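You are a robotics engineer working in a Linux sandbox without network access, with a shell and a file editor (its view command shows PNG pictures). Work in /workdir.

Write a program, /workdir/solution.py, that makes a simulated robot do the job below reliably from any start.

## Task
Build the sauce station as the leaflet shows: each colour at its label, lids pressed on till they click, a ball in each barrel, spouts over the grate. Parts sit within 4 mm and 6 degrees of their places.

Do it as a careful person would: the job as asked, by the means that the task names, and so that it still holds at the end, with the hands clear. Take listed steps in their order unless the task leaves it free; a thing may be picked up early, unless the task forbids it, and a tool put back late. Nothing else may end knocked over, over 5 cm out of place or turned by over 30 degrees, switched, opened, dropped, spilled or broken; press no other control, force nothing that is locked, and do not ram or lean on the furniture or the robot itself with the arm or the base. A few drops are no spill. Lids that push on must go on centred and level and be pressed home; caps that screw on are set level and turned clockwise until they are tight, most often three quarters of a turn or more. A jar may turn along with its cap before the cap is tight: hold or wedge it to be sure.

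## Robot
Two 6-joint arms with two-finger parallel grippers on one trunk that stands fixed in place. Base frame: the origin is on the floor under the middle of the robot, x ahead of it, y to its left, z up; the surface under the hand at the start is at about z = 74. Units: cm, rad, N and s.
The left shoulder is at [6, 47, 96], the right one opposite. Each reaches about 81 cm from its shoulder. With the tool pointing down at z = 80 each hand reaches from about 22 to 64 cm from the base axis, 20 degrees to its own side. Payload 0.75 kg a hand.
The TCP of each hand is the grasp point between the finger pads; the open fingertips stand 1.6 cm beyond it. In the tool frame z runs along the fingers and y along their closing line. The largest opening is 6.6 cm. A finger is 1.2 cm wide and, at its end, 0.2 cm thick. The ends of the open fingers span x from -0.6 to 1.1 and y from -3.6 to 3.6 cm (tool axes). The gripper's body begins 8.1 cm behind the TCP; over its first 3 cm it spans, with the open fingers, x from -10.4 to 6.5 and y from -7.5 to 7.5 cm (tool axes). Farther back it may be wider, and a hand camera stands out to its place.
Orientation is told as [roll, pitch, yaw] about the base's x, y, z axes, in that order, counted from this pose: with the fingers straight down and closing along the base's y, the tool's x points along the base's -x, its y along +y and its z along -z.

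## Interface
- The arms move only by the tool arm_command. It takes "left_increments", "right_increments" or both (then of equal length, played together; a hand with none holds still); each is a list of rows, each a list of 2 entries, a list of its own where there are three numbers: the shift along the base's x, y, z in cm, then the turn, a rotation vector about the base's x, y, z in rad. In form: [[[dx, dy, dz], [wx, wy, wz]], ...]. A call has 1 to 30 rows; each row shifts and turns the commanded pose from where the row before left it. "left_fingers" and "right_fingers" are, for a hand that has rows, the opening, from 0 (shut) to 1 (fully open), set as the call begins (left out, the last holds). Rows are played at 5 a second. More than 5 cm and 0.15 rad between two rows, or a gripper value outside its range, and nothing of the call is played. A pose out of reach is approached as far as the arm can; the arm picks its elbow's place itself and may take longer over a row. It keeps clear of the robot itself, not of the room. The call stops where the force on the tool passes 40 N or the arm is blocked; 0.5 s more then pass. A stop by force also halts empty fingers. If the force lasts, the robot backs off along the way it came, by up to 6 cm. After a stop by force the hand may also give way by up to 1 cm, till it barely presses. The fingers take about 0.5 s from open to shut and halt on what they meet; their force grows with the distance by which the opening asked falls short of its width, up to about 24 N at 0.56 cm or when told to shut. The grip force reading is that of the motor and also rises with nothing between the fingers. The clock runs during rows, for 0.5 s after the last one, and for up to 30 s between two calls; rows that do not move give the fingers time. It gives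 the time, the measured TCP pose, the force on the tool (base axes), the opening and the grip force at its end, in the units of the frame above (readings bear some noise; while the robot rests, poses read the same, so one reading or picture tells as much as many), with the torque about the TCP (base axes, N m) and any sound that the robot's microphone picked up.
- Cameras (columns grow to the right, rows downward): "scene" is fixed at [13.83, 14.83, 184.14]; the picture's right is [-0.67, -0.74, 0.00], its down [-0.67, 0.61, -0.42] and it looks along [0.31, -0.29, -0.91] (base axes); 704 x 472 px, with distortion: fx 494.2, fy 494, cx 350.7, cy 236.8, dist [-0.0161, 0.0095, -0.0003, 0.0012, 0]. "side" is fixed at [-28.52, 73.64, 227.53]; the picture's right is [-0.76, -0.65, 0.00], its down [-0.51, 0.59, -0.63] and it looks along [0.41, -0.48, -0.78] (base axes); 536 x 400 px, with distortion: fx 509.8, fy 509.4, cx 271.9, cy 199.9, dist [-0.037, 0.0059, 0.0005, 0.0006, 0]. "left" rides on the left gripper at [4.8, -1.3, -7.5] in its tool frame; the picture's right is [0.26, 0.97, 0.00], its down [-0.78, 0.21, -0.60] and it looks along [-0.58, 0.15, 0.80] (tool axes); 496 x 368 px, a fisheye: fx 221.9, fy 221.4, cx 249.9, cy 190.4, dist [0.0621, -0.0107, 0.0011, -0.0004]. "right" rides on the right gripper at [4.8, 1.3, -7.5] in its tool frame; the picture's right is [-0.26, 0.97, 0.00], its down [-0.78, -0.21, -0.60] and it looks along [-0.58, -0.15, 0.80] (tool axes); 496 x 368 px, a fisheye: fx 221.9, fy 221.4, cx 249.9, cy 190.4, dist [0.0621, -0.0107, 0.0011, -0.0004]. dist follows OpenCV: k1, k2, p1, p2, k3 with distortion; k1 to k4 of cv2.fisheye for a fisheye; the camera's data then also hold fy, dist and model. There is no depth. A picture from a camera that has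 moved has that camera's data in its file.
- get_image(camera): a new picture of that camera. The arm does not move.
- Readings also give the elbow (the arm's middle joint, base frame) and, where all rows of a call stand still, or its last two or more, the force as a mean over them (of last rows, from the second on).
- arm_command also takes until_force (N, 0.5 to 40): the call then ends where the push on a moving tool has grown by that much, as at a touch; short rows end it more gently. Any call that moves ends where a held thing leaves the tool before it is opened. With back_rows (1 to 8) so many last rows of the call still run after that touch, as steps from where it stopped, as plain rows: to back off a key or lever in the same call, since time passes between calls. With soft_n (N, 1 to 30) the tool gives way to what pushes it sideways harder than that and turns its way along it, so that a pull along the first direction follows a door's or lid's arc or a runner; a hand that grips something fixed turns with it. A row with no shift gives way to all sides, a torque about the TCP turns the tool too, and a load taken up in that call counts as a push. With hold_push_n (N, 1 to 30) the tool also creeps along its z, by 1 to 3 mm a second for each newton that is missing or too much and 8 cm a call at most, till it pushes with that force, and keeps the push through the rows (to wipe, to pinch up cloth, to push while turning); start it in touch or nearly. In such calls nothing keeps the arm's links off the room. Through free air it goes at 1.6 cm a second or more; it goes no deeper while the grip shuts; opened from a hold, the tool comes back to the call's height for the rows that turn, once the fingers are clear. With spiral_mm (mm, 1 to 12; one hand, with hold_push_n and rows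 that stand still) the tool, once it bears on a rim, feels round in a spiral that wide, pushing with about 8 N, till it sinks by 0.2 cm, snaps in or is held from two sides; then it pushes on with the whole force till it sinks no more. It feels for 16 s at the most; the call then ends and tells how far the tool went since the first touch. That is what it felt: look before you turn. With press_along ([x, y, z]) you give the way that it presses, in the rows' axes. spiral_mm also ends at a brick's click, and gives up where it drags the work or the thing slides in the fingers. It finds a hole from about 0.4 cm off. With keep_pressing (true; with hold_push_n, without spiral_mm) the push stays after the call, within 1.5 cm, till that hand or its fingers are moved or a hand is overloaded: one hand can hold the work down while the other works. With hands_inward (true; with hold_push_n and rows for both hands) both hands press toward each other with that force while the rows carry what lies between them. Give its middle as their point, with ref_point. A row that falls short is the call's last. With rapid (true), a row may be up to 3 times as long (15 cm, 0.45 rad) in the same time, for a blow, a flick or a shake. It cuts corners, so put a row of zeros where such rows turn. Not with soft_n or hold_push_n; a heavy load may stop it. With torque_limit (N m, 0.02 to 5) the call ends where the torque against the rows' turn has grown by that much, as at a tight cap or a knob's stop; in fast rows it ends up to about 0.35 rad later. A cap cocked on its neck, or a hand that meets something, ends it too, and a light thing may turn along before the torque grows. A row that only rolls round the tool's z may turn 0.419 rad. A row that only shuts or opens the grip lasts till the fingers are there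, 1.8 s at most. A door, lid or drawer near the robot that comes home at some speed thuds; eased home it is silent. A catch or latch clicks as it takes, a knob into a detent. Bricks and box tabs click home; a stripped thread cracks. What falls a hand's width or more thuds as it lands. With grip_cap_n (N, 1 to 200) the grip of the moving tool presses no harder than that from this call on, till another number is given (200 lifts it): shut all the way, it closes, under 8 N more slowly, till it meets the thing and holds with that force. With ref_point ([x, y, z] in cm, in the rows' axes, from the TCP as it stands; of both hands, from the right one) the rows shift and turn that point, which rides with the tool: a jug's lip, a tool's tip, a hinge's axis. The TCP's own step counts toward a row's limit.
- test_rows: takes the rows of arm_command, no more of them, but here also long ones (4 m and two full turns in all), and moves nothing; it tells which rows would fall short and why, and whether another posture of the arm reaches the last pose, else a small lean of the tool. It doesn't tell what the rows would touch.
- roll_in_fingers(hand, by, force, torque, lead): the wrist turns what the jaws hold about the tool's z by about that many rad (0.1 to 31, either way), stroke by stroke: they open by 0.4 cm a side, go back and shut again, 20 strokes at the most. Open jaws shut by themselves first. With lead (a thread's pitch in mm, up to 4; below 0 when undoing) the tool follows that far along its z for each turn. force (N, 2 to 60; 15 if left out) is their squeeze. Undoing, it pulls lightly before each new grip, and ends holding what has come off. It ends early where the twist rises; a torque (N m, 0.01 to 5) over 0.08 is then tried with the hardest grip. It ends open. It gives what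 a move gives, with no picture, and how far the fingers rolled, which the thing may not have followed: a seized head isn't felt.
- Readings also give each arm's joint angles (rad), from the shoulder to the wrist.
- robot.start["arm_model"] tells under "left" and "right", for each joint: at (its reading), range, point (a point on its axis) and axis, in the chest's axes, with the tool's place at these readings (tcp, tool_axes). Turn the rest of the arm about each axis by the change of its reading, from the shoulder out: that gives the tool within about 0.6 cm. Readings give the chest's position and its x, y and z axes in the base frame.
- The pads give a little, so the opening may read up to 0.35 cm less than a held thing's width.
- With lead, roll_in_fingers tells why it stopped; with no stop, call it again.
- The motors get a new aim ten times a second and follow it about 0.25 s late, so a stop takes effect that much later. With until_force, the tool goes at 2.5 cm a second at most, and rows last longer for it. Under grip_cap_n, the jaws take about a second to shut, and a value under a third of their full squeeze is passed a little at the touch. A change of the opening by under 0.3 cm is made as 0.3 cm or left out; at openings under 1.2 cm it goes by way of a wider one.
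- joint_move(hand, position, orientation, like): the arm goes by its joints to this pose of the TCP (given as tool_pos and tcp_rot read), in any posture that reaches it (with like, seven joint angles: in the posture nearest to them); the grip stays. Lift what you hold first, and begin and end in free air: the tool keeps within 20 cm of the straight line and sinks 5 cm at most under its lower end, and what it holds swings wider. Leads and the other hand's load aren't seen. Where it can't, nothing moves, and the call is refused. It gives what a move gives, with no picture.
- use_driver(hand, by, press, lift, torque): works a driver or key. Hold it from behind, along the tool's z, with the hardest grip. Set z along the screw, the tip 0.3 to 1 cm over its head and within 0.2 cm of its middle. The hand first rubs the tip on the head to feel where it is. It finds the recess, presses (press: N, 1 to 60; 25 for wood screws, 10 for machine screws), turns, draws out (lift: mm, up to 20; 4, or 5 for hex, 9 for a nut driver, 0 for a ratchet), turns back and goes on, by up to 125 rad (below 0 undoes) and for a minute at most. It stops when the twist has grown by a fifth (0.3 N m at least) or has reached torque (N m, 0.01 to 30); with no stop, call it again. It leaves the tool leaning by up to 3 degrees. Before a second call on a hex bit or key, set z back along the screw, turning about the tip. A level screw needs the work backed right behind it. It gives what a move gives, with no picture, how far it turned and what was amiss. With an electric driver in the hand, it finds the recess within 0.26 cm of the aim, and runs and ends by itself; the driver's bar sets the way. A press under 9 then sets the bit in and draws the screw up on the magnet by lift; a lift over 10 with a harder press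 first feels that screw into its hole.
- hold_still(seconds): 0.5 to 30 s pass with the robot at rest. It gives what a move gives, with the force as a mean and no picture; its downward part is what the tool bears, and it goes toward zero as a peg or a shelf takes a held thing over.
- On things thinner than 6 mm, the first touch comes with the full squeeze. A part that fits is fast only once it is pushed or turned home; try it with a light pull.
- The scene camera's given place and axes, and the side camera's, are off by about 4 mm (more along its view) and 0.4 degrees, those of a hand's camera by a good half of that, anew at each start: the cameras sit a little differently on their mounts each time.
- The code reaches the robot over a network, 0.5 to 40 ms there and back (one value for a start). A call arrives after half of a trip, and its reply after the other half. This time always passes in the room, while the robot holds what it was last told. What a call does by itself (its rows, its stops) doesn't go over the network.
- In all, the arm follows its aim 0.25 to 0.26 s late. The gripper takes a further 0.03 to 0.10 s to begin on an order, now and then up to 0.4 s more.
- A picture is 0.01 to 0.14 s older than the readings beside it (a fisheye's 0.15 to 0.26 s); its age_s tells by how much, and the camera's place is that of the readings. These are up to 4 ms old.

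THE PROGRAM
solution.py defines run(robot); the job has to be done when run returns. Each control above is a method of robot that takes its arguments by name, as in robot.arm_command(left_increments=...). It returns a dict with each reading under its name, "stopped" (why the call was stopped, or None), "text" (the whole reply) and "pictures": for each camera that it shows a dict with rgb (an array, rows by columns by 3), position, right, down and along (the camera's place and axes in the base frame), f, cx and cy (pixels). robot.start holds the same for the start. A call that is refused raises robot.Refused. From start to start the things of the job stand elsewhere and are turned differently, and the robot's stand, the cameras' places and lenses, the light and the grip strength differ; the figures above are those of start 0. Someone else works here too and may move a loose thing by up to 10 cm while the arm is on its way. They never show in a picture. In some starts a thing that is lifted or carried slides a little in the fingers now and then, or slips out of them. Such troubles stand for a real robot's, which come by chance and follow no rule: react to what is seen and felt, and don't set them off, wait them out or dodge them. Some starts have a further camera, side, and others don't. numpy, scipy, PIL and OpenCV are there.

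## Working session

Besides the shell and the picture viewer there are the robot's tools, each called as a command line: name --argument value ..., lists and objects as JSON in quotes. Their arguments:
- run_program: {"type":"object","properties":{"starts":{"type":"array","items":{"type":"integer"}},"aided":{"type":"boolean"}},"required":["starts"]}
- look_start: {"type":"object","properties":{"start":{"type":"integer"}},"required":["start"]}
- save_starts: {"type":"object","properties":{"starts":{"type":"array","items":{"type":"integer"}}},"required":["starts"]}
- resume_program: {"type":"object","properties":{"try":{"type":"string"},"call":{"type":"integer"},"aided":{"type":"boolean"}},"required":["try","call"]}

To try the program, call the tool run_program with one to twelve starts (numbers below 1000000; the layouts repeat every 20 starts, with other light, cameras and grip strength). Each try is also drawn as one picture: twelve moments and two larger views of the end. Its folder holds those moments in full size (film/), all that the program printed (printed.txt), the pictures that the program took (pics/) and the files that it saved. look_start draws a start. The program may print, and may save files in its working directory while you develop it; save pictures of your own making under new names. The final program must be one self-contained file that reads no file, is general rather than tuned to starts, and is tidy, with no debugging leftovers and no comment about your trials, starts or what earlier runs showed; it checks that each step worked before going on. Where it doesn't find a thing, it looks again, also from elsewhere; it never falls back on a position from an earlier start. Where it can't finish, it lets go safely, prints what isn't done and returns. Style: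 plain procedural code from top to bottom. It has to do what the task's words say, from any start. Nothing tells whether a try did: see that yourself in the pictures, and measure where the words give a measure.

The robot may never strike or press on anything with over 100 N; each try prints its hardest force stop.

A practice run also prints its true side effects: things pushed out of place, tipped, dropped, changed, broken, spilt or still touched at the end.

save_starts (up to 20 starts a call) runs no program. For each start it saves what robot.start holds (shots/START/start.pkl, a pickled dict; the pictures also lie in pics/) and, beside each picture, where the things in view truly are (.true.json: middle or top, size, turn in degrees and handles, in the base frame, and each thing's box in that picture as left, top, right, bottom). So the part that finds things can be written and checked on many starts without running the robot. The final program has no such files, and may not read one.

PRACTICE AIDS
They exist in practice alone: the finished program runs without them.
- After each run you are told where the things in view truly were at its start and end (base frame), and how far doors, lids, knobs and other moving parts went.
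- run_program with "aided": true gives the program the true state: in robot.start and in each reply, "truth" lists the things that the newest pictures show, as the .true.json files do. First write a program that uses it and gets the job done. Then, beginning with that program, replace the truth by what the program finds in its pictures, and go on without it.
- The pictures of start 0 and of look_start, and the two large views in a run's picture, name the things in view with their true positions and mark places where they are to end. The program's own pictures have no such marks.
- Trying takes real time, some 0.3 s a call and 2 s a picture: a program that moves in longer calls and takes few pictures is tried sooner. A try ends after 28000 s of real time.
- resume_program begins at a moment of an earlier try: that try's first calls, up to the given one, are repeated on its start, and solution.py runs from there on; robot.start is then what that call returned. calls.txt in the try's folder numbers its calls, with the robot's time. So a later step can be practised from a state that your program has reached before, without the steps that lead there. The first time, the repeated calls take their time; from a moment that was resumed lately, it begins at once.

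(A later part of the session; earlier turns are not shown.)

View /workdir/tmp/a.png

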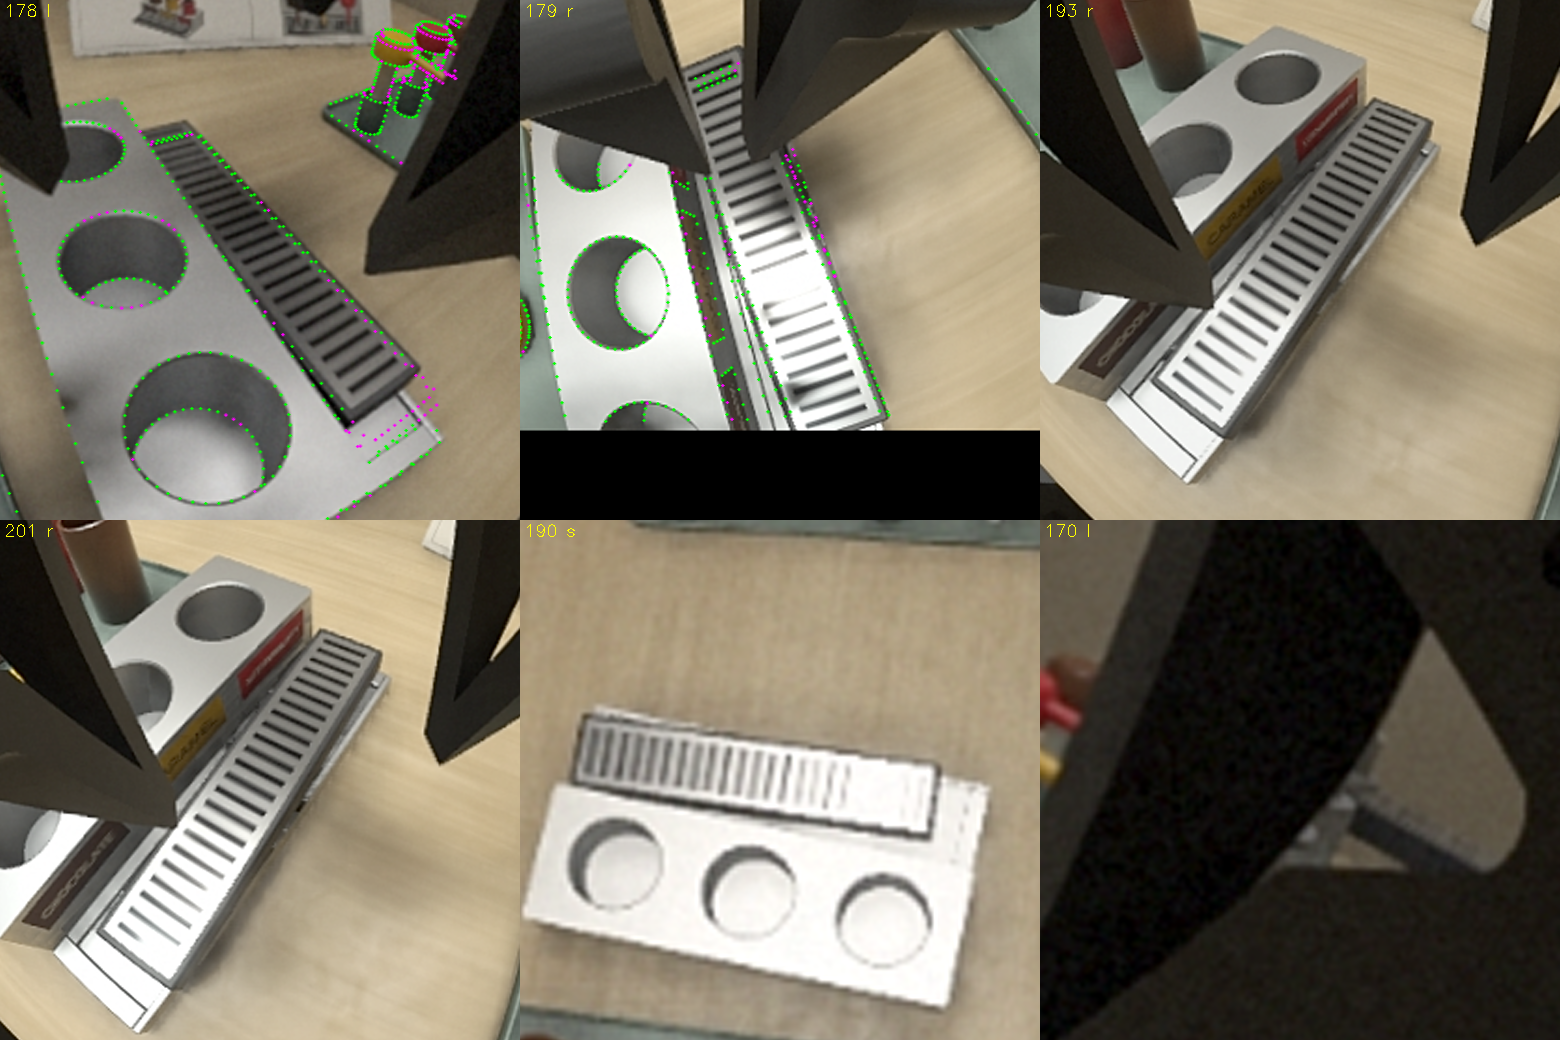

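```bash
cd /workdir && sed -n 1,200p src/e_motion.py; sed -n 75,160p src/h_slide.py; sed -n 1,12p src/g_plan.py; cat dev/x_rim.py; grep -n "def tool_turn" -A5 src/a_geometry.py; grep -n "STIFFNESS =" src/*.py
```

```text
# ---------------------------------------------------------------- moving

# A joint rests off its aim by: a bias, a share of its load, and friction that grows with the load.
LAG_GUESS = 1e-3 * np.array([[0, 0, 2.3, 0], [3, 2.8, 7, 1.7], [1, 1.3, 3, 1.2],
                             [0, 0, 2.3, 0], [0, 2, 2.5, 0], [0, 0, 2.3, 0]])
LAG_DOUBT = 1e-3 * np.array([[2, 0, 2, 0], [5, 1, 4, 0.6], [4, 1, 3, 0.8],
                             [3, 8, 2, 3], [3, 5, 2, 2], [3, 8, 2, 3]])
STIFFNESS = np.array([150.0, 270.0, 300.0, 85.0, 140.0, 13.0])


class Mishap(Exception):
    """A step did not go as planned."""


def expect(condition, trouble):
    if not condition:
        raise Mishap(trouble)


def joint_torques(hand, joints, point, force):
    """What a force at a point of the hand does to each joint, in N m."""
    _, points, axes = forward(hand, joints)
    return np.cross(axes, point - points) @ force / 100


def lag_terms(hand, joints, way):
    tool, points, axes = forward(hand, joints)
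    load = np.zeros(6)
    for joint_count, weight, middle in ((2, 8, (points[1] + 2 * points[2]) / 3), (3, 7, (points[2] + points[3]) / 2),
                                        (6, 8, apply(tool, (-1, 0, -12)))):
        load[:joint_count] -= weight / 100 * np.cross(axes, middle - points)[:joint_count, 2]
    return np.c_[np.ones(6), load, -way, -way * abs(load)]


def expected_lag(hand, joints, way):
    return (lag_terms(hand, joints, way) * ARMS[hand]["lag"]).sum(1)


def learn_lag(hand, way, distance):
    arm = ARMS[hand]
    arm["lag cov"][:, 0, 0] += (3e-4 + 1e-4 * min(distance, 20)) ** 2
    terms = lag_terms(hand, arm["joints"], way)
    for j in np.nonzero(way)[0]:
        link = arm["lag cov"][j] @ terms[j]
        gain = link / (terms[j] @ link + 4e-3 ** 2)
        surprise = arm["joints"][j] - arm["aim"][j] - terms[j] @ arm["lag"][j]
        arm["lag"][j] += gain * np.clip(surprise, -0.015, 0.015)
        arm["lag cov"][j] -= np.outer(gain, link)


def joints_for(hand, tool):
    """The readings at which the tool truly has this pose; None where the arm cannot work."""
    joints = backward(hand, tool @ inverse(NODES[hand]["pose"]))
    if joints is None:
        return None
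    joints = joints - NODES[hand + " joints"]["pose"]
    return joints if (joints > JOINT_LOW).all() and (joints < JOINT_HIGH).all() else None


def posture(hand, tool):
    joints = joints_for(hand, tool)
    expect(joints is not None, "a pose is out of reach")
    return joints


def straight_path(hand, start, goal, step):
    """Joint angles along a straight line of the tool."""
    shift, turn = goal[:3, 3] - start[:3, 3], turn_between(start, goal)
    count = int(np.ceil(max(np.linalg.norm(shift), 30 * np.linalg.norm(turn), 1e-6) / step))
    return [posture(hand, pose(start[:3, 3] + part * shift, Rotation.from_rotvec(part * turn).as_matrix() @ start[:3, :3]))
            for part in np.arange(1, count + 1) / count]


def swing_path(start, goal, step=3.0):
    """Joint angles on a straight line of the joints, eased at both ends."""
    count = 1 + int(np.linalg.norm((goal - start) * [60, 50, 40, 25, 25, 25]) * 1.3 / step)
    parts = np.arange(1, count + 1) / count
    return [start + (goal - start) * (part - 0.8 * np.sin(2 * np.pi * part) / (2 * np.pi)) for part in parts]


def sync(robot, hand):
    """Gives the arm a known aim where it stands, from which later rows are counted."""
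    arm = ARMS[hand]
    arm["aim"] = arm["joints"] - expected_lag(hand, arm["joints"], np.zeros(6))
    tool = forward(hand, arm["aim"])[0]
    try:
        take_readings(robot.joint_move(hand=hand, position=tool[:3, 3].tolist(),
                                       orientation=Rotation.from_matrix(tool[:3, :3] @ TOOL_DOWN).as_euler("xyz").tolist(),
                                       like=np.insert(arm["aim"] * JOINT_SIGNS[hand], 2, 0).tolist()))
    except robot.Refused:
        note("sync refused")  #dev
        arm["aim"] = arm["joints"]
    renew_slack(hand, 20)


def play(robot, hand, aims, width=None, rest=2):
    """Sends the joints' aims as rows of the tool."""
    arm, rows = ARMS[hand], []
    last = forward(hand, arm["aim"])[0]
    for aim in aims:
        tool = forward(hand, aim)[0]
        shift, turn = tool[:3, 3] - last[:3, 3], turn_between(last, tool)
        count = 1 + int(max(np.linalg.norm(shift) / 4.9, np.linalg.norm(turn) / 0.145))
        rows += [[(shift / count).tolist(), (turn / count).tolist()]] * count
        last, arm["aim"] = tool, aim
    rows += [[[0, 0, 0], [0, 0, 0]]] * rest
    fingers = {} if width is None else {hand + "_fingers": float(np.clip(width / FULL_WIDTH, 0, 1))}
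    for first in range(0, len(rows), 30):
        reply = robot.arm_command(**{hand + "_increments": rows[first:first + 30]}, **fingers)
        take_readings(reply)
        if reply["stopped"]:
            for each in HANDS:
                sync(robot, each)
            raise Mishap(reply["stopped"])


def follow(robot, hand, path, width=None, free=True):
    """Leads the joints along a path, each aim set off by the lag that is expected there."""
    arm = ARMS[hand]
    before, last, way, aims = arm["joints"], arm["joints"], np.zeros(6), []
    lag = arm["joints"] - arm["aim"]
    for joints in path:
        moving = abs(joints - last) > 4e-4
        way, last = np.where(moving, np.sign(joints - last), way), np.where(moving, joints, last)
        aims.append(joints - np.where(way != 0, expected_lag(hand, joints, way), lag))
    play(robot, hand, aims, width)
    distance = 40 * np.linalg.norm(arm["joints"] - before)
    renew_slack(hand, distance)
    if free:
        steps = np.diff([before] + list(path), axis=0)
        last_run = (steps * np.cumprod((steps * way > -1e-5)[::-1], axis=0)[::-1]).sum(0) + arm["joints"] - path[-1]
        learn_lag(hand, way * (last_run * way > 1e-3), distance)


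def glide(robot, hand, goal, step=1.5, width=None, free=True):
    follow(robot, hand, straight_path(hand, where(hand), goal, step), width, free)


def settle(robot, hand, goal, point, across, upright=0.3):
    """Brings a point that rides with the tool to where the goal puts it; the joints with little friction do the last of it."""
    for _ in range(5):
        spot, joints = apply(where(hand), point), ARMS[hand]["joints"]
        miss = apply(goal, point) - spot
        if np.hypot(*miss[:2]) > 0.45 or abs(miss[2]) > upright or np.linalg.norm(turn_between(where(hand), goal)) > 0.03:
            glide(robot, hand, goal, 0.6)
        elif np.hypot(*miss[:2]) > across:
            _, points, axes = forward(hand, joints)
            moves = np.cross(axes, spot - points)[:, :2] * np.array([[1], [0], [0], [1], [1], [0]])
            follow(robot, hand, [joints + moves @ np.linalg.solve(moves.T @ moves + 4 * np.eye(2), miss[:2])])
        else:
            return
            break
        cost = spent + awkwardness(place, turn)
        order = np.argsort(cost)
        cells = np.c_[np.round(place[order] / 2), np.round(np.angle(turn[order]) / 0.12)]
        order = order[np.sort(np.unique(np.c_[cells.real, cells.imag], axis=0, return_index=True)[1])[:70]]
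        if cost[order[0]] < best[0]:
            best = (cost[order[0]], (int(first[order[0], 0].real), first[order[0], 1]))
        place, turn, spent, first = place[order], turn[order], spent[order], first[order]
    return best[1]


def peg_posture(hand, point, way, lean):
    """The posture with the shut fingers at a point; as far as the arm's reach allows, their tips lean ahead along the way."""
    azimuth = bearing(hand, point)
    outward, aside, _ = np.clip(2 * spin(2, -azimuth) @ way, -1, 1)
    for tilt in np.arange(lean * (0.75 if outward > 0 else 0.45) * outward, 0.9, 0.02):
        turn = tool_turn(azimuth, tilt, lean * aside)
        joints = joints_for(hand, pose(point - turn @ PEG, turn))
        if joints is not None and joints[2] > JOINT_LOW[2] + 0.15:
            return joints
    raise Mishap("the station is out of reach")


def choose_lean(hand, points, way, leans, pushed):
    """The first of these leans at which the shut fingers pass the points with the hand clear of all but what it pushes."""
    for lean in leans:
        gaps = clearances(hand, [peg_posture(hand, point, way, lean) for point in points], 0)
        room = min(gap.min() for name, gap in gaps.items() if name not in ("station", pushed))
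        if room > (0.2 if lean == leans[-1] else 0.8):
            return lean
    raise Mishap(f"there is no room to slide the {pushed}")


def pull(robot, hand, start, way, lengths, lean, press):
    """Leads the fingers along a line; the soft joints' aims lead by a level pull that grows with what they fall short."""
    arm, force = ARMS[hand], 6 * way - (0, 0, press)
    for length in [*lengths[1:], lengths[-1], lengths[-1], lengths[-1]]:
        wanted = peg_posture(hand, start + length * way, way, lean)
        aim = wanted + joint_torques(hand, wanted, start + length * way, force) / STIFFNESS
        aim -= expected_lag(hand, wanted, np.sign(wanted - arm["joints"]))
        play(robot, hand, np.linspace(arm["aim"], aim, 7)[1:], rest=1)
        short = start + length * way - apply(where(hand), PEG)
        force = force + 3.5 * short * (1, 1, 0) * (length > PEG_PLAY)
        note("drag", length, short, force, arm["force"])  #dev
        if np.hypot(*force[:2]) > 28 or not -1.5 < short[2] < 1.1 or length == lengths[-1] and short @ way < 0.5:
            break
    play(robot, hand, np.linspace(arm["aim"], arm["joints"] - expected_lag(hand, arm["joints"], np.zeros(6)), 5)[1:])


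def drag(robot, hand, catch, shift):
    """Puts the shut fingers into a catch of the station and draws it along."""
    height = BLOCK_TOP - PEG_DEPTH if catch < 3 else RECESS_FLOOR + FINGERTIP - PEG[2]
    inside = np.array([CATCHES[catch].real, CATCHES[catch].imag, height])
    start, way = apply(where("station"), inside), np.array([shift.real, shift.imag, 0]) / abs(shift)
    lengths = np.linspace(0, abs(shift) + PEG_PLAY, 3 + int(abs(shift) / 2))
    travel(robot, OTHER[hand], home(OTHER[hand]), FULL_WIDTH)
    lean = choose_lean(hand, start + np.outer(lengths, way), way, (0.48, 0.3, 0) if catch < 3 else (0.3, 0), "station")
    travel(robot, hand, peg_posture(hand, start + (0, 0, 9), way, lean), FULL_WIDTH)
    expect(shows(look(robot, hand), "station"), "the station is not where it was")
    start = apply(where("station"), inside)
    for lifts, width in (((8, 7, 6, 5.5, 5), 0), ((4, 3, 2, 1.2, 0.5, 0), None)):
        follow(robot, hand, [peg_posture(hand, start + (0, 0, lift), way, lean) for lift in lifts], width)
    with suppress(Mishap):
        pull(robot, hand, start, way, lengths, lean, 0 if catch < 3 else 8)
    end = apply(where(hand), PEG)
    place, turn = flat("station")
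    for _ in range(10):
        place, turn = dragged(place, turn, CATCHES[catch], complex(*(end - start - PEG_PLAY * way)[:2]) / 10)
    put("station", "table", flat_pose(place.real, place.imag, 0, np.angle(turn)), spread(1.0, 0, 0, 5))
    note("dragged", hand, catch, np.round(shift, 1), lean, end - start - PEG_PLAY * way, np.round(place, 1), np.angle(turn, deg=True))  #dev
    retreat = ((0.4, 0), (0.8, 0.3), (1.1, 1), (1.2, 2), (1.2, 3.5), (1.2, 5), (1.2, 6.5), (1.2, 8))
    follow(robot, hand, [peg_posture(hand, end - back * way + (0, 0, lift), way, lean) for back, lift in retreat], free=False)


def find_station(robot, hand):
    """Looks at the station from a hand and, where that does not show it, from the scene camera."""
    for eye in (hand, OTHER[hand], hand):
        view = show(robot, eye, apply(where("station"), [(0, 0, BLOCK_TOP)]), 0.9, 24)
        if view and not shows(view, "station") and search(view, "station", where("station")[:3, 3], 12, 0.42):
            observe(view)
        if view and shows(view, "station"):
            note("station", match(view, "station"), np.round(flat("station")[0], 1), np.angle(flat("station")[1], deg=True))  #dev
            return
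        search(overview(robot), "station", where("station")[:3, 3], 20, 0.3)
    raise Mishap("the station cannot be found")



# ---------------------------------------------------------------- planning

# Where a part is held: the height on the part, the depth along the fingers, and the part's width there.
GRIPS = {"grate": (1.3, 1.05, 2 * GRATE_Y), "jar": (8.4, 0.3, 2 * JAR_R), "lid": (1.2, 0.9, 2 * LID_R),
         "barrel": (11.4, 0.9, 2 * NECK_R), "ball": (BALL_R, 1.3, 2 * BALL_R),
         "spring": (3.6, 0.6, 2 * (COIL_R + WIRE_R)), "plunger": (8.5, 0.7, 2 * HEAD_R)}
ROD_GRIP, FINGER_MIDDLE = (5.8, 0.9, 2 * ROD_R), 0.3
TILTS, AROUND = np.radians(np.arange(0, 56, 5)), np.radians(np.arange(0, 360, 10))
SIDE_TILTS = np.radians(np.r_[-110:-39:10, 40:111:10])
# The leaflet behind the pump tray and the wall beside it, in that tray's frame.
STEPS = STEPS[:1]
_job = run; _SHIFT = [0]; _over = over_seat; _letgo = let_go
def over_seat(kind, hole, gap, turn=0.0):
    return shifted(_over(kind, hole, gap, turn), _SHIFT[0] * where("station")[:3, 0])
def let_go(robot, hand, name):
    _letgo(robot, hand, name); _SHIFT[0] = 0
def _truth(robot, tag):
    for c in ("scene", "left", "right"):
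        tt = robot.get_image(camera=c).get("truth", [])
        s = [t for t in tt if "station" in t["name"]]; g = [t for t in tt if "grate" in t["name"]]
        if s and g: print(tag, c, apply(inverse(flat_pose(*s[0]["centre"][:2], 74, np.radians(s[0]["yaw"]))), g[0]["centre"]), "believed", (inverse(where("station")) @ where("grate"))[:3, 3])
def run(robot):
    _SHIFT[0] = float(np.random.default_rng(int(robot.start["pictures"]["scene"]["rgb"].sum())).choice([-2.5, -0.8, -0.45, 0.45, 0.8, 2.5]))
    print("shift", _SHIFT[0])
    _job(robot)
    _truth(robot, "end")
120:def tool_turn(azimuth, tilt, roll=0.0):
121-    """The fingers point down, tilted towards the azimuth; the hand's camera is then underneath."""
122-    return spin(2, azimuth) @ spin(0, roll) @ spin(1, -tilt) @ TOOL_DOWN
123-
124-
125-def bearing(hand, point):
src/e_motion.py:10:STIFFNESS = np.array([150.0, 270.0, 300.0, 85.0, 140.0, 13.0])
```

```bash
cd /workdir && ls && ls src dev && wc -l src/* && cat build.py
```

```text
build.py
dev
pics
py
runs
shots
solution.py
src
start0
tmp
dev:
anysearch.py
ba.py
ba2.py
ballsearch.py
ballset.py
balltest.py
base0.py
calls.py
cases.py
crop.py
dims.py
ed.py
ends.py
fit0.py
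geo.py
harness.py
heard.py
kin.py
lib.py
lib_old.py
mock.py
mont.py
moves.py
n.sh
nearsearch.py
see.py
slips.py
t10.py
t11.py
t12.py
t13.py
t9.py
tools.py
verify.py
vgrate.py
x_astray.py
x_bore.py
x_drop.py
x_far.py
x_grate.py
x_hem.py
x_noise.py
x_relay.py
x_resumed.py
x_rim.py
x_slide.py
x_survey.py

src:
a_geometry.py
b_shapes.py
c_state.py
d_vision.py
e_motion.py
f_search.py
g_plan.py
h_slide.py
i_job.py
   145 src/a_geometry.py
   147 src/b_shapes.py
   116 src/c_state.py
   307 src/d_vision.py
   153 src/e_motion.py
   448 src/f_search.py
   222 src/g_plan.py
   184 src/h_slide.py
   661 src/i_job.py
  2383 total
import sys,glob,re
# build.py [final] [extra files...]: joins src/*.py; lines that end in '#dev' are left out of the final file
final='final' in sys.argv; extra=[a for a in sys.argv[1:] if a.endswith('.py')]
t=''.join(open(f).read() for f in sorted(glob.glob('src/*.py')))
if final: t=''.join(l for l in t.splitlines(True) if not l.rstrip().endswith('#dev'))
else:
    open('dev/lib.py','w').write(t+'\ndef note(*a):\n    if VERBOSE[0]: print(*a)\nVERBOSE=[False]\n')
    t+=''.join('\n'+open(f).read() for f in extra)+open('dev/harness.py').read()
if 'lib' not in sys.argv: open('solution.py','w').write(t)
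compile(t,'solution.py','exec')
```

```bash
cd /workdir && cat src/a_geometry.py src/b_shapes.py src/c_state.py
```

```text
"""Builds the sauce station: grate, jars, lids, barrels, balls, springs and plungers.

One Kalman filter holds the arms' errors, the cameras' places and the poses of all things; it is
fed by fitting the things' edges in the pictures. Lengths are in cm, angles in rad unless said.
"""
from contextlib import suppress
from itertools import permutations, product

import cv2
import numpy as np
from scipy.spatial.distance import cdist
from scipy.spatial.transform import Rotation

HANDS = ("left", "right")
OTHER = {"left": "right", "right": "left"}
TABLE_Z = 74.0
RANDOM = np.random.default_rng(0)


# ---------------------------------------------------------------- poses

def spin(axis, angle):
    c, s = np.cos(angle), np.sin(angle)
    i, j = (axis + 1) % 3, (axis + 2) % 3
    turn = np.eye(3)
    turn[i, i], turn[i, j], turn[j, i], turn[j, j] = c, -s, s, c
    return turn


def pose(place=(0, 0, 0), turn=np.eye(3)):
    out = np.eye(4)
    out[:3, :3], out[:3, 3] = turn, place
    return out


def flat_pose(x, y, z=0.0, yaw=0.0):
    return pose((x, y, z), spin(2, yaw))


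def inverse(frame):
    return pose(-frame[:3, :3].T @ frame[:3, 3], frame[:3, :3].T)


def apply(frame, points):
    return np.asarray(points, float) @ frame[:3, :3].T + frame[:3, 3]


def shifted(frame, shift):
    return pose(frame[:3, 3] + shift, frame[:3, :3])


def nudges(steps):
    """Poses for rows of [shift, rotation vector]."""
    out = np.tile(np.eye(4), (len(steps), 1, 1))
    out[:, :3, :3], out[:, :3, 3] = Rotation.from_rotvec(steps[:, 3:]).as_matrix(), steps[:, :3]
    return out


def turn_between(start, end):
    return Rotation.from_matrix(end[:3, :3] @ start[:3, :3].T).as_rotvec()


def unit(vectors):
    return vectors / (np.linalg.norm(vectors, axis=-1, keepdims=True) + 1e-12)


def wrap(angle):
    return (angle + np.pi) % (2 * np.pi) - np.pi


def yaw_of(frame):
    return np.arctan2(frame[1, 0], frame[0, 0])


def lean_of(frame):
    return np.arccos(np.clip(frame[2, 2], -1, 1))


# ---------------------------------------------------------------- the arms' kinematics and bodies

SHOULDER = {"left": np.array([6.0, 47.0, 96.0]), "right": np.array([6.0, -47.0, 96.0])}
JOINT_SIGNS = {"left": np.array([-1, 1, 1, -1, 1, -1]), "right": np.ones(6)}
JOINT_AXES = (2, 1, 1, 2, 1, 2)
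UPPER_ARM, FOREARM, TOOL_LENGTH = np.array([6.0, 0.0, 30.0]), 30.0, 19.97
LINKS = np.array([(0, 0, 0), UPPER_ARM, (0, 0, FOREARM), (0, 0, 0), (0, 0, 0), (0, 0, TOOL_LENGTH)])
ELBOW_STRAIGHT = np.arctan2(UPPER_ARM[0], UPPER_ARM[2])
JOINT_LOW = np.array([-2.0, -1.5, ELBOW_STRAIGHT + 0.3, -2.8, 0.2, -2.8])
JOINT_HIGH = np.array([2.0, 1.17, 2.9, 2.8, 2.1, 2.8])
TOOL_DOWN = np.diag([-1.0, 1.0, -1.0])
FULL_WIDTH, FINGERTIP = 6.6, 1.6


def forward(hand, joints):
    """The tool's pose, and a point on each joint's axis and that axis."""
    place, turn, points, axes = SHOULDER[hand], np.eye(3), [], []
    for angle, axis, link in zip(joints, JOINT_AXES, LINKS):
        points.append(place)
        axes.append(turn[:, axis])
        turn = turn @ spin(axis, angle)
        place = place + turn @ link
    return pose(place, turn), np.array(points), np.array(axes)


def backward(hand, tool):
    """Joint angles for a tool pose, elbow up and wrist bent down; None out of reach."""
    wrist = tool[:3, 3] - TOOL_LENGTH * tool[:3, 2] - SHOULDER[hand]
    upper = np.linalg.norm(UPPER_ARM)
    cosine = (wrist @ wrist - upper ** 2 - FOREARM ** 2) / (2 * upper * FOREARM)
    if abs(cosine) > 1:
        return None
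    bend, waist = np.arccos(cosine), np.arctan2(wrist[1], wrist[0])
    shoulder = (np.arctan2(np.hypot(*wrist[:2]), wrist[2]) - ELBOW_STRAIGHT
                - np.arctan2(FOREARM * np.sin(bend), upper + FOREARM * cosine))
    elbow = bend + ELBOW_STRAIGHT
    rest = (spin(2, waist) @ spin(1, shoulder + elbow)).T @ tool[:3, :3]
    return np.array([waist, shoulder, elbow, np.arctan2(rest[1, 2], rest[0, 2]),
                     lean_of(rest), np.arctan2(rest[2, 1], -rest[2, 0])])


def tool_turn(azimuth, tilt, roll=0.0):
    """The fingers point down, tilted towards the azimuth; the hand's camera is then underneath."""
    return spin(2, azimuth) @ spin(0, roll) @ spin(1, -tilt) @ TOOL_DOWN


def bearing(hand, point):
    return np.arctan2(point[1] - SHOULDER[hand][1], point[0] - SHOULDER[hand][0])


def hand_balls(hand, width):
    """The gripper as rows of [x, y, z, radius] in the tool frame."""
    finger = ((1.4, 0.33, 0.33, 0.17, 0.2), (0.95, 0.3, 0.4, 0.28, 0.28), (0.35, 0.25, 0.45, 0.45, 0.4),
              (-0.45, 0.2, 0.55, 0.7, 0.55), (-1.5, 0.1, 0.7, 0.95, 0.75), (-2.8, 0, 1.0, 1.4, 1.1),
              (-4.3, 0, 1.2, 1.9, 1.5), (-6.2, 0, 1.2, 2.0, 1.6))
    balls = [(middle + x * half, side * (width / 2 + y), z, size)
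             for side in (-1, 1) for x in (-1, 0, 1) for z, middle, half, y, size in finger]
    balls += [(x, y, -8.6, 1.5) for x in (-1.3, 1.3) for y in np.linspace(-6.4, 6.4, 7)]
    balls += [(5.4, -1.3 if hand == "left" else 1.3, -8.2, 1.4), (3.8, 0, -10, 1.3), (0, 0, -12, 4), (0, 0, -16, 4)]
    balls += [(x, y, -11.5, 2.6) for x in (-5.5, -9) for y in (-1.3, 1.3)]
    return np.array(balls)


def arm_balls(hand, joints):
    _, points, _ = forward(hand, joints)
    middles = np.r_[np.linspace(points[1], points[2], 7), np.linspace(points[2], points[3], 9)]
    return np.c_[middles, np.full(len(middles), 3.8)]


# ---------------------------------------------------------------- the kit's shapes

# Each part has its origin at its foot and z along its axis; the station's front is its -y.
BLOCK_X, BLOCK_FRONT, BLOCK_BACK, BLOCK_FOOT, BLOCK_TOP = 13.52, -1.1, 7.64, 0.23, 6.56
HOLE_PITCH, HOLE_Y, HOLE_R, HOLE_MOUTH, HOLE_FLOOR = 8.6, 3.13, 2.87, 2.92, 1.2
APRON_X, APRON_FRONT, APRON_TOP = 13.47, -7.6, 1.56
RECESS_X, RECESS_FRONT, RECESS_BACK, RECESS_FLOOR = 12.2, -7.19, -1.81, 1.2
LABEL_X, LABEL_LOW, LABEL_HIGH = 3.47, 3.51, 6.02
JAR_R, JAR_BORE, JAR_TOP = 2.75, 2.44, 9.9
LID_R, LID_HOLE, LID_PLUG, LID_RIM, LID_TOP = 2.86, 1.25, 2.35, 0.6, 1.56
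TUBE_R, NECK_R, FLANGE_R, FLANGE_LOW, FLANGE_HIGH, BARREL_TOP = 1.19, 1.2, 1.8, 9.81, 10.19, 11.98
BORE_R, BORE_MOUTH, BORE_CHAMFER = 0.86, 0.94, 0.12
BALL_R, BALL_SEAT, TUBE_TIP_R, ROD_TIP_R = 0.75, 2.0, 1.08, 0.68
COIL_R, WIRE_R, COIL_LOW, COIL_HIGH, SPRING_TOP = 1.53, 0.12, 0.26, 4.1, 4.42
ROD_R, HEAD_R, HEAD_LOW, HEAD_TOP, CROWN_R, CROWN_LOW = 0.77, 1.79, 7.6, 9.57, 1.51, 9.17
SPOUT_R, SPOUT_Z, SPOUT_BEND, BEND_Z, SPOUT_END, SPOUT_END_Z = 0.43, 8.56, 6.6, 8.2, 7.63, 6.75
GRATE_X, GRATE_Y, GRATE_TOP, PLATE_X, PLATE_Y, PLATE_TOP, SLOT_PITCH = 12.06, 2.48, 1.62, 11.56, 2.12, 1.8, 0.985
TRAY_FLOOR, RIM_TOP, TRAY_TOP = 0.4, 0.95, 1.09
JAR_TRAY_X, JAR_TRAY_NEAR, JAR_TRAY_FAR, SEAT_PITCH = 13.32, -4.89, 24.04, 7.0
PUMP_TRAY_LEFT, PUMP_TRAY_RIGHT, PUMP_TRAY_NEAR, PUMP_TRAY_FAR = -9.38, 17.25, -11.88, 17.88
SOCKET_PITCH, SOCKET_TOP, BARREL_SOCKET_R, ROD_SOCKET_R, ROD_SOCKET_Y, GRATE_PLACE = 6.6, 3.85, 1.67, 1.26, 13.82, 13.9
TIP_BACK, TIP_FRONT, TIP_THICK, PAD_BACK, PAD_GAP, EDGE_FRONT, EDGE_THICK = -0.13, 0.83, 0.23, -1.26, 0.32, 1.46, 1.57


def curve(points, radius=0.0):
    """One edge; with a radius, the two outlines of a tube round it."""
    points = np.asarray(points, float)
    rows = np.c_[(points[1:] + points[:-1]) / 2, np.diff(points, axis=0), np.full(len(points) - 1, radius)]
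    return np.r_[rows, rows * [1, 1, 1, -1, -1, -1, 1]] if radius else rows


def line(start, end, count, radius=0.0):
    return curve(np.linspace(start, end, count + 1), radius)


def ring(r, z, count, x=0.0, y=0.0, radius=0.0):
    angles, r = np.linspace(0, 2 * np.pi, count + 1), r / np.cos(np.pi / count)
    return curve(np.c_[x + r * np.cos(angles), y + r * np.sin(angles), np.full(count + 1, z)], radius)


def wall(r, low, high, count, x=0.0, y=0.0):
    return line((x, y, low), (x, y, high), count, r)


def rectangle(left, right, near, far, z, corner, counts):
    return ([line((left + corner, y, z), (right - corner, y, z), counts[0]) for y in (near, far)]
            + [line((x, near + corner, z), (x, far - corner, z), counts[1]) for x in (left, right)])


def shape(edges, boxes=(), cylinders=(), mouths=()):
    """Edges to look for; solids as (low, high) and (x, y, r, low, high); their openings as (x, y, r, z)."""
    return {"edges": np.vstack(edges), "group": np.repeat(np.arange(len(edges)), [len(edge) for edge in edges]),
            "boxes": np.array(boxes, float), "cylinders": np.array(cylinders, float), "mouths": mouths}


def station_shape():
    holes = (-HOLE_PITCH, 0, HOLE_PITCH)
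    edges = rectangle(-BLOCK_X, BLOCK_X, BLOCK_FRONT, BLOCK_BACK, BLOCK_TOP, 0.5, (36, 14))
    edges += [ring(r, z, 44, x, HOLE_Y) for x in holes for r, z in ((HOLE_MOUTH, BLOCK_TOP), (HOLE_R, HOLE_FLOOR))]
    edges += rectangle(-RECESS_X, RECESS_X, RECESS_FRONT, RECESS_BACK, APRON_TOP, 0.2, (24, 8))
    edges += [line((-APRON_X, APRON_FRONT, z), (APRON_X, APRON_FRONT, z), 24) for z in (BLOCK_FOOT, APRON_TOP)]
    edges += [line((-BLOCK_X, BLOCK_BACK, BLOCK_FOOT), (BLOCK_X, BLOCK_BACK, BLOCK_FOOT), 24)]
    for side in (-1, 1):
        edges += [line((side * APRON_X, APRON_FRONT, APRON_TOP), (side * APRON_X, BLOCK_FRONT, APRON_TOP), 10),
                  line((side * BLOCK_X, APRON_FRONT, BLOCK_FOOT), (side * BLOCK_X, BLOCK_BACK, BLOCK_FOOT), 16)]
    for x in holes:
        edges += [line((x - LABEL_X, BLOCK_FRONT, z), (x + LABEL_X, BLOCK_FRONT, z), 8) for z in (LABEL_LOW, LABEL_HIGH)]
        edges += [line((end, BLOCK_FRONT, LABEL_LOW), (end, BLOCK_FRONT, LABEL_HIGH), 4) for end in (x - LABEL_X, x + LABEL_X)]
    return shape(edges, [((-BLOCK_X, BLOCK_FRONT, 0), (BLOCK_X, BLOCK_BACK, BLOCK_TOP)),
                         ((-APRON_X, APRON_FRONT, 0), (APRON_X, BLOCK_FRONT, APRON_TOP))],
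                 mouths=[(x, HOLE_Y, HOLE_MOUTH, BLOCK_TOP) for x in holes])


def jar_tray_shape():
    rims = [((x - 0.2, JAR_TRAY_NEAR, 0), (x + 0.2, JAR_TRAY_FAR, RIM_TOP)) for x in (0.3 - JAR_TRAY_X, JAR_TRAY_X - 0.3)]
    rims += [((-JAR_TRAY_X, y - 0.2, 0), (JAR_TRAY_X, y + 0.2, RIM_TOP)) for y in (JAR_TRAY_NEAR + 0.3, JAR_TRAY_FAR - 0.3)]
    return shape(rectangle(-JAR_TRAY_X, JAR_TRAY_X, JAR_TRAY_NEAR, JAR_TRAY_FAR, TRAY_TOP, 1.2, (30, 30)), rims)


def pump_tray_shape():
    sockets = [(x, y, r, 0, SOCKET_TOP) for x in (-SOCKET_PITCH, 0, SOCKET_PITCH)
               for y, r in ((0, BARREL_SOCKET_R), (ROD_SOCKET_Y, ROD_SOCKET_R))]
    edges = rectangle(PUMP_TRAY_LEFT, PUMP_TRAY_RIGHT, PUMP_TRAY_NEAR, PUMP_TRAY_FAR, TRAY_TOP, 1.2, (30, 30))
    for x, y, r, _, top in sockets:
        edges += [ring(r, top, 18, x, y), ring(r, TRAY_FLOOR, 18, x, y), wall(r, TRAY_FLOOR + 0.2, top - 0.2, 5, x, y)]
    return shape(edges, cylinders=sockets)


def spring_shape():
    turns = np.linspace(0, 7, 155)
    heights = np.interp(turns, (0, 1, 6, 7), (WIRE_R, COIL_LOW, COIL_HIGH, SPRING_TOP - WIRE_R))
    wire = np.c_[COIL_R * np.cos(2 * np.pi * turns), COIL_R * np.sin(2 * np.pi * turns), heights]
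    return shape([curve(wire[first:first + 23], WIRE_R) for first in range(0, 154, 22)],
                 cylinders=[(0, 0, COIL_R + WIRE_R, 0, SPRING_TOP)], mouths=[(0, 0, COIL_R - WIRE_R, SPRING_TOP)])


def fingers_shape():
    """The outline of the fully open fingers as their own camera sees it."""
    edges = []
    for side in (-1, 1):
        back, front, pad, edge = ((x, side * (FULL_WIDTH / 2 + y), z) for x, y, z in (
            (TIP_BACK, 0, FINGERTIP), (TIP_FRONT, 0, FINGERTIP), (PAD_BACK, PAD_GAP, -1.5), (EDGE_FRONT, EDGE_THICK, -1.5)))
        edges += [line(back, front, 6), line(back, pad, 14), line(np.add(front, (0, side * TIP_THICK, 0)), edge, 14)]
    return shape(edges)


def make_shapes():
    return {
        "station": station_shape(),
        "jar tray": jar_tray_shape(),
        "pump tray": pump_tray_shape(),
        "fingers": fingers_shape(),
        "grate": shape(rectangle(-GRATE_X, GRATE_X, -GRATE_Y, GRATE_Y, GRATE_TOP, 0.3, (30, 10))
                       + rectangle(-GRATE_X, GRATE_X, -GRATE_Y, GRATE_Y, 0, 0.3, (30, 10))
                       + rectangle(-PLATE_X, PLATE_X, -PLATE_Y, PLATE_Y, PLATE_TOP, 0.1, (30, 10)),
                       [((-GRATE_X, -GRATE_Y, 0), (GRATE_X, GRATE_Y, GRATE_TOP))]),
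        "jar": shape([ring(JAR_R, JAR_TOP, 40), ring(JAR_BORE, JAR_TOP, 30), ring(JAR_R, 0, 40),
                      wall(JAR_R, 0.2, JAR_TOP - 0.2, 22)],
                     cylinders=[(0, 0, JAR_R, 0, JAR_TOP)]),
        "lid": shape([ring(LID_R, LID_TOP, 44), ring(LID_HOLE, LID_TOP, 26), ring(LID_R, LID_RIM, 44), ring(LID_PLUG, 0, 30)],
                     cylinders=[(0, 0, LID_R, LID_RIM, LID_TOP), (0, 0, LID_PLUG, 0, LID_RIM)],
                     mouths=[(0, 0, LID_HOLE, LID_TOP)]),
        "barrel": shape([ring(NECK_R, BARREL_TOP, 22), ring(BORE_MOUTH, BARREL_TOP, 20),
                         ring(BORE_R, BARREL_TOP - BORE_CHAMFER, 20), ring(FLANGE_R, FLANGE_HIGH, 28),
                         ring(FLANGE_R, FLANGE_LOW, 28), ring(TUBE_TIP_R, 0, 20), wall(TUBE_R, 0.4, FLANGE_LOW, 24),
                         wall(NECK_R, FLANGE_HIGH + 0.1, BARREL_TOP - 0.1, 5)],
                        cylinders=[(0, 0, TUBE_TIP_R, 0, 0.3), (0, 0, TUBE_R, 0.3, FLANGE_LOW),
                                   (0, 0, FLANGE_R, FLANGE_LOW, FLANGE_HIGH), (0, 0, NECK_R, FLANGE_HIGH, BARREL_TOP)],
                        mouths=[(0, 0, BORE_MOUTH, BARREL_TOP)]),
        "ball": shape([ring(BALL_R, 0, 20) + [0, 0, BALL_R, 0, 0, 0, 0]],
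                      cylinders=[(0, 0, 0.8 * BALL_R, 0.2 * BALL_R, 1.8 * BALL_R)]),
        "spring": spring_shape(),
        "plunger": shape([ring(CROWN_R, HEAD_TOP, 28), ring(HEAD_R, CROWN_LOW, 28), ring(HEAD_R, HEAD_LOW, 28),
                          ring(ROD_TIP_R, 0, 16), wall(HEAD_R, HEAD_LOW + 0.1, CROWN_LOW - 0.1, 4),
                          wall(ROD_R, 0.5, HEAD_LOW, 20),
                          line((0, -HEAD_R - 0.1, SPOUT_Z), (0, -SPOUT_BEND, BEND_Z), 14, SPOUT_R),
                          line((0, -SPOUT_BEND, BEND_Z), (0, -SPOUT_END, SPOUT_END_Z), 5, SPOUT_R)],
                         [((-0.3, -SPOUT_BEND, SPOUT_Z - 0.3), (0.3, 0, BEND_Z + 0.3)),
                          ((-0.2, -SPOUT_END, SPOUT_END_Z), (0.2, 0.3 - SPOUT_END, SPOUT_END_Z + 0.4))],
                         [(0, 0, ROD_TIP_R, 0, 0.4), (0, 0, ROD_R, 0.4, HEAD_LOW), (0, 0, HEAD_R, HEAD_LOW, CROWN_LOW),
                          (0, 0, CROWN_R, CROWN_LOW, HEAD_TOP)]),
    }


SHAPES = make_shapes()


# ---------------------------------------------------------------- what is known, and how well

NODES = {}
FILTER = {"cov": np.zeros((0, 0))}
ARMS = {}
HUES = {}
HEARD = []
BUILT, TAKEN_FROM = {}, {}
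EARLIER, CHANGES, TRIED = {}, {}, []
JOINT_ERROR = np.radians([0.5, 0.6, 0.8, 1.5, 2.0, 4.0])
HAND_SLACK = np.array([0.08, 0.08, 0.08, 0.005, 0.005, 0.005])


def spread(across, along, lean, yaw):
    """Standard deviations of a pose in its own axes; the angles are given in degrees."""
    return np.array([across, across, along, *np.radians([lean, lean, yaw])])


def put(name, parent, local, sigma, kind=None):
    """Sets a node's pose in its parent's frame and forgets what was known of it."""
    if name not in NODES:
        size = len(FILTER["cov"])
        NODES[name] = {"at": slice(size, size + 6), "kind": kind}
        FILTER["cov"] = np.pad(FILTER["cov"], (0, 6))
    node = NODES[name]
    node.update(parent=parent, pose=local, lost=False, sure=False)
    FILTER["cov"][node["at"], :] = FILTER["cov"][:, node["at"]] = 0
    loosen(name, sigma)


def loosen(name, sigma):
    at = NODES[name]["at"]
    FILTER["cov"][at, at] += np.diag(np.square(sigma))


def locate(name):
    """A node's pose in the base frame, and the matrix from the filter's errors to its twist."""
    node = NODES[name]
    if node["parent"]:
        frame, twist = locate(node["parent"])
    else:
        frame, twist = np.eye(4), np.zeros((6, len(FILTER["cov"])))
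    if name in HANDS:
        frame, points, axes = forward(name, ARMS[name]["joints"] + NODES[name + " joints"]["pose"])
        twist[:, NODES[name + " joints"]["at"]] = np.c_[np.cross(points, axes), axes].T
    frame = frame @ node["pose"]
    turn = frame[:3, :3]
    twist[:, node["at"]] = np.block([[turn, np.cross(frame[:3, 3], turn.T).T], [np.zeros((3, 3)), turn]])
    return frame, twist


def where(name):
    return locate(name)[0]


def rides_on(name, carrier):
    return name is not None and (name == carrier or rides_on(NODES[name]["parent"], carrier))


def correct(step):
    for node in NODES.values():
        part = step[node["at"]]
        if node["pose"].ndim == 1:
            node["pose"] = node["pose"] + part
        elif part.any():
            node["pose"] = node["pose"] @ nudges(part[None])[0]


def snapshot():
    return {name: dict(node) for name, node in NODES.items()}, FILTER["cov"].copy()


def restore(state):
    for name, node in state[0].items():
        NODES[name].update(node)
    FILTER["cov"] = state[1].copy()


def renew_slack(hand, distance):
    """What the joints' offsets leave unexplained changes as the hand moves."""
    keep, node = np.exp(-(distance + 0.3) / 20), NODES[hand]
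    error = np.r_[node["pose"][:3, 3], turn_between(np.eye(4), node["pose"])]
    node["pose"] = nudges(keep * error[None])[0]
    FILTER["cov"][node["at"], :] *= keep
    FILTER["cov"][:, node["at"]] *= keep
    loosen(hand, np.sqrt(1 - keep ** 2) * HAND_SLACK)


def camera_pose(picture):
    axes = np.array([picture["right"], picture["down"], picture["along"]], float).T
    return pose(picture["position"], Rotation.from_matrix(axes).as_matrix())


def take_readings(reply):
    HEARD.extend((reply.get("heard") or "").replace(",", " ").split())
    for hand in HANDS:
        ARMS[hand].update(joints=np.array(reply[hand + "_joint angles"])[[0, 1, 3, 4, 5, 6]] * JOINT_SIGNS[hand],
                          width=reply[hand + "_gripper_width"], force=np.array(reply[hand + "_force"]))


def begin(start):
    for store in (NODES, HUES, BUILT, TAKEN_FROM, EARLIER, CHANGES, TRIED):
        store.clear()
    FILTER["cov"] = np.zeros((0, 0))
    for hand in HANDS:
        ARMS[hand] = {"lag": LAG_GUESS.copy(), "lag cov": np.array([np.diag(row ** 2) for row in LAG_DOUBT])}
    take_readings(start)
    put("table", None, flat_pose(0, 0, TABLE_Z), spread(0, 0.2, 0, 0))
    put("scene camera", None, camera_pose(start["pictures"]["scene"]), spread(0.55, 1.0, 0.5, 0.5))
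    for hand in HANDS:
        read = pose(start[hand + "_tool_pos"], Rotation.from_euler("xyz", start[hand + "_tcp_rot"]).as_matrix() @ TOOL_DOWN)
        put(hand + " joints", None, np.zeros(6), JOINT_ERROR)
        put(hand, None, np.eye(4), HAND_SLACK, "fingers")
        put(hand + " camera", hand, inverse(read) @ camera_pose(start["pictures"][hand]), spread(0.25, 0.3, 0.3, 0.3))
```

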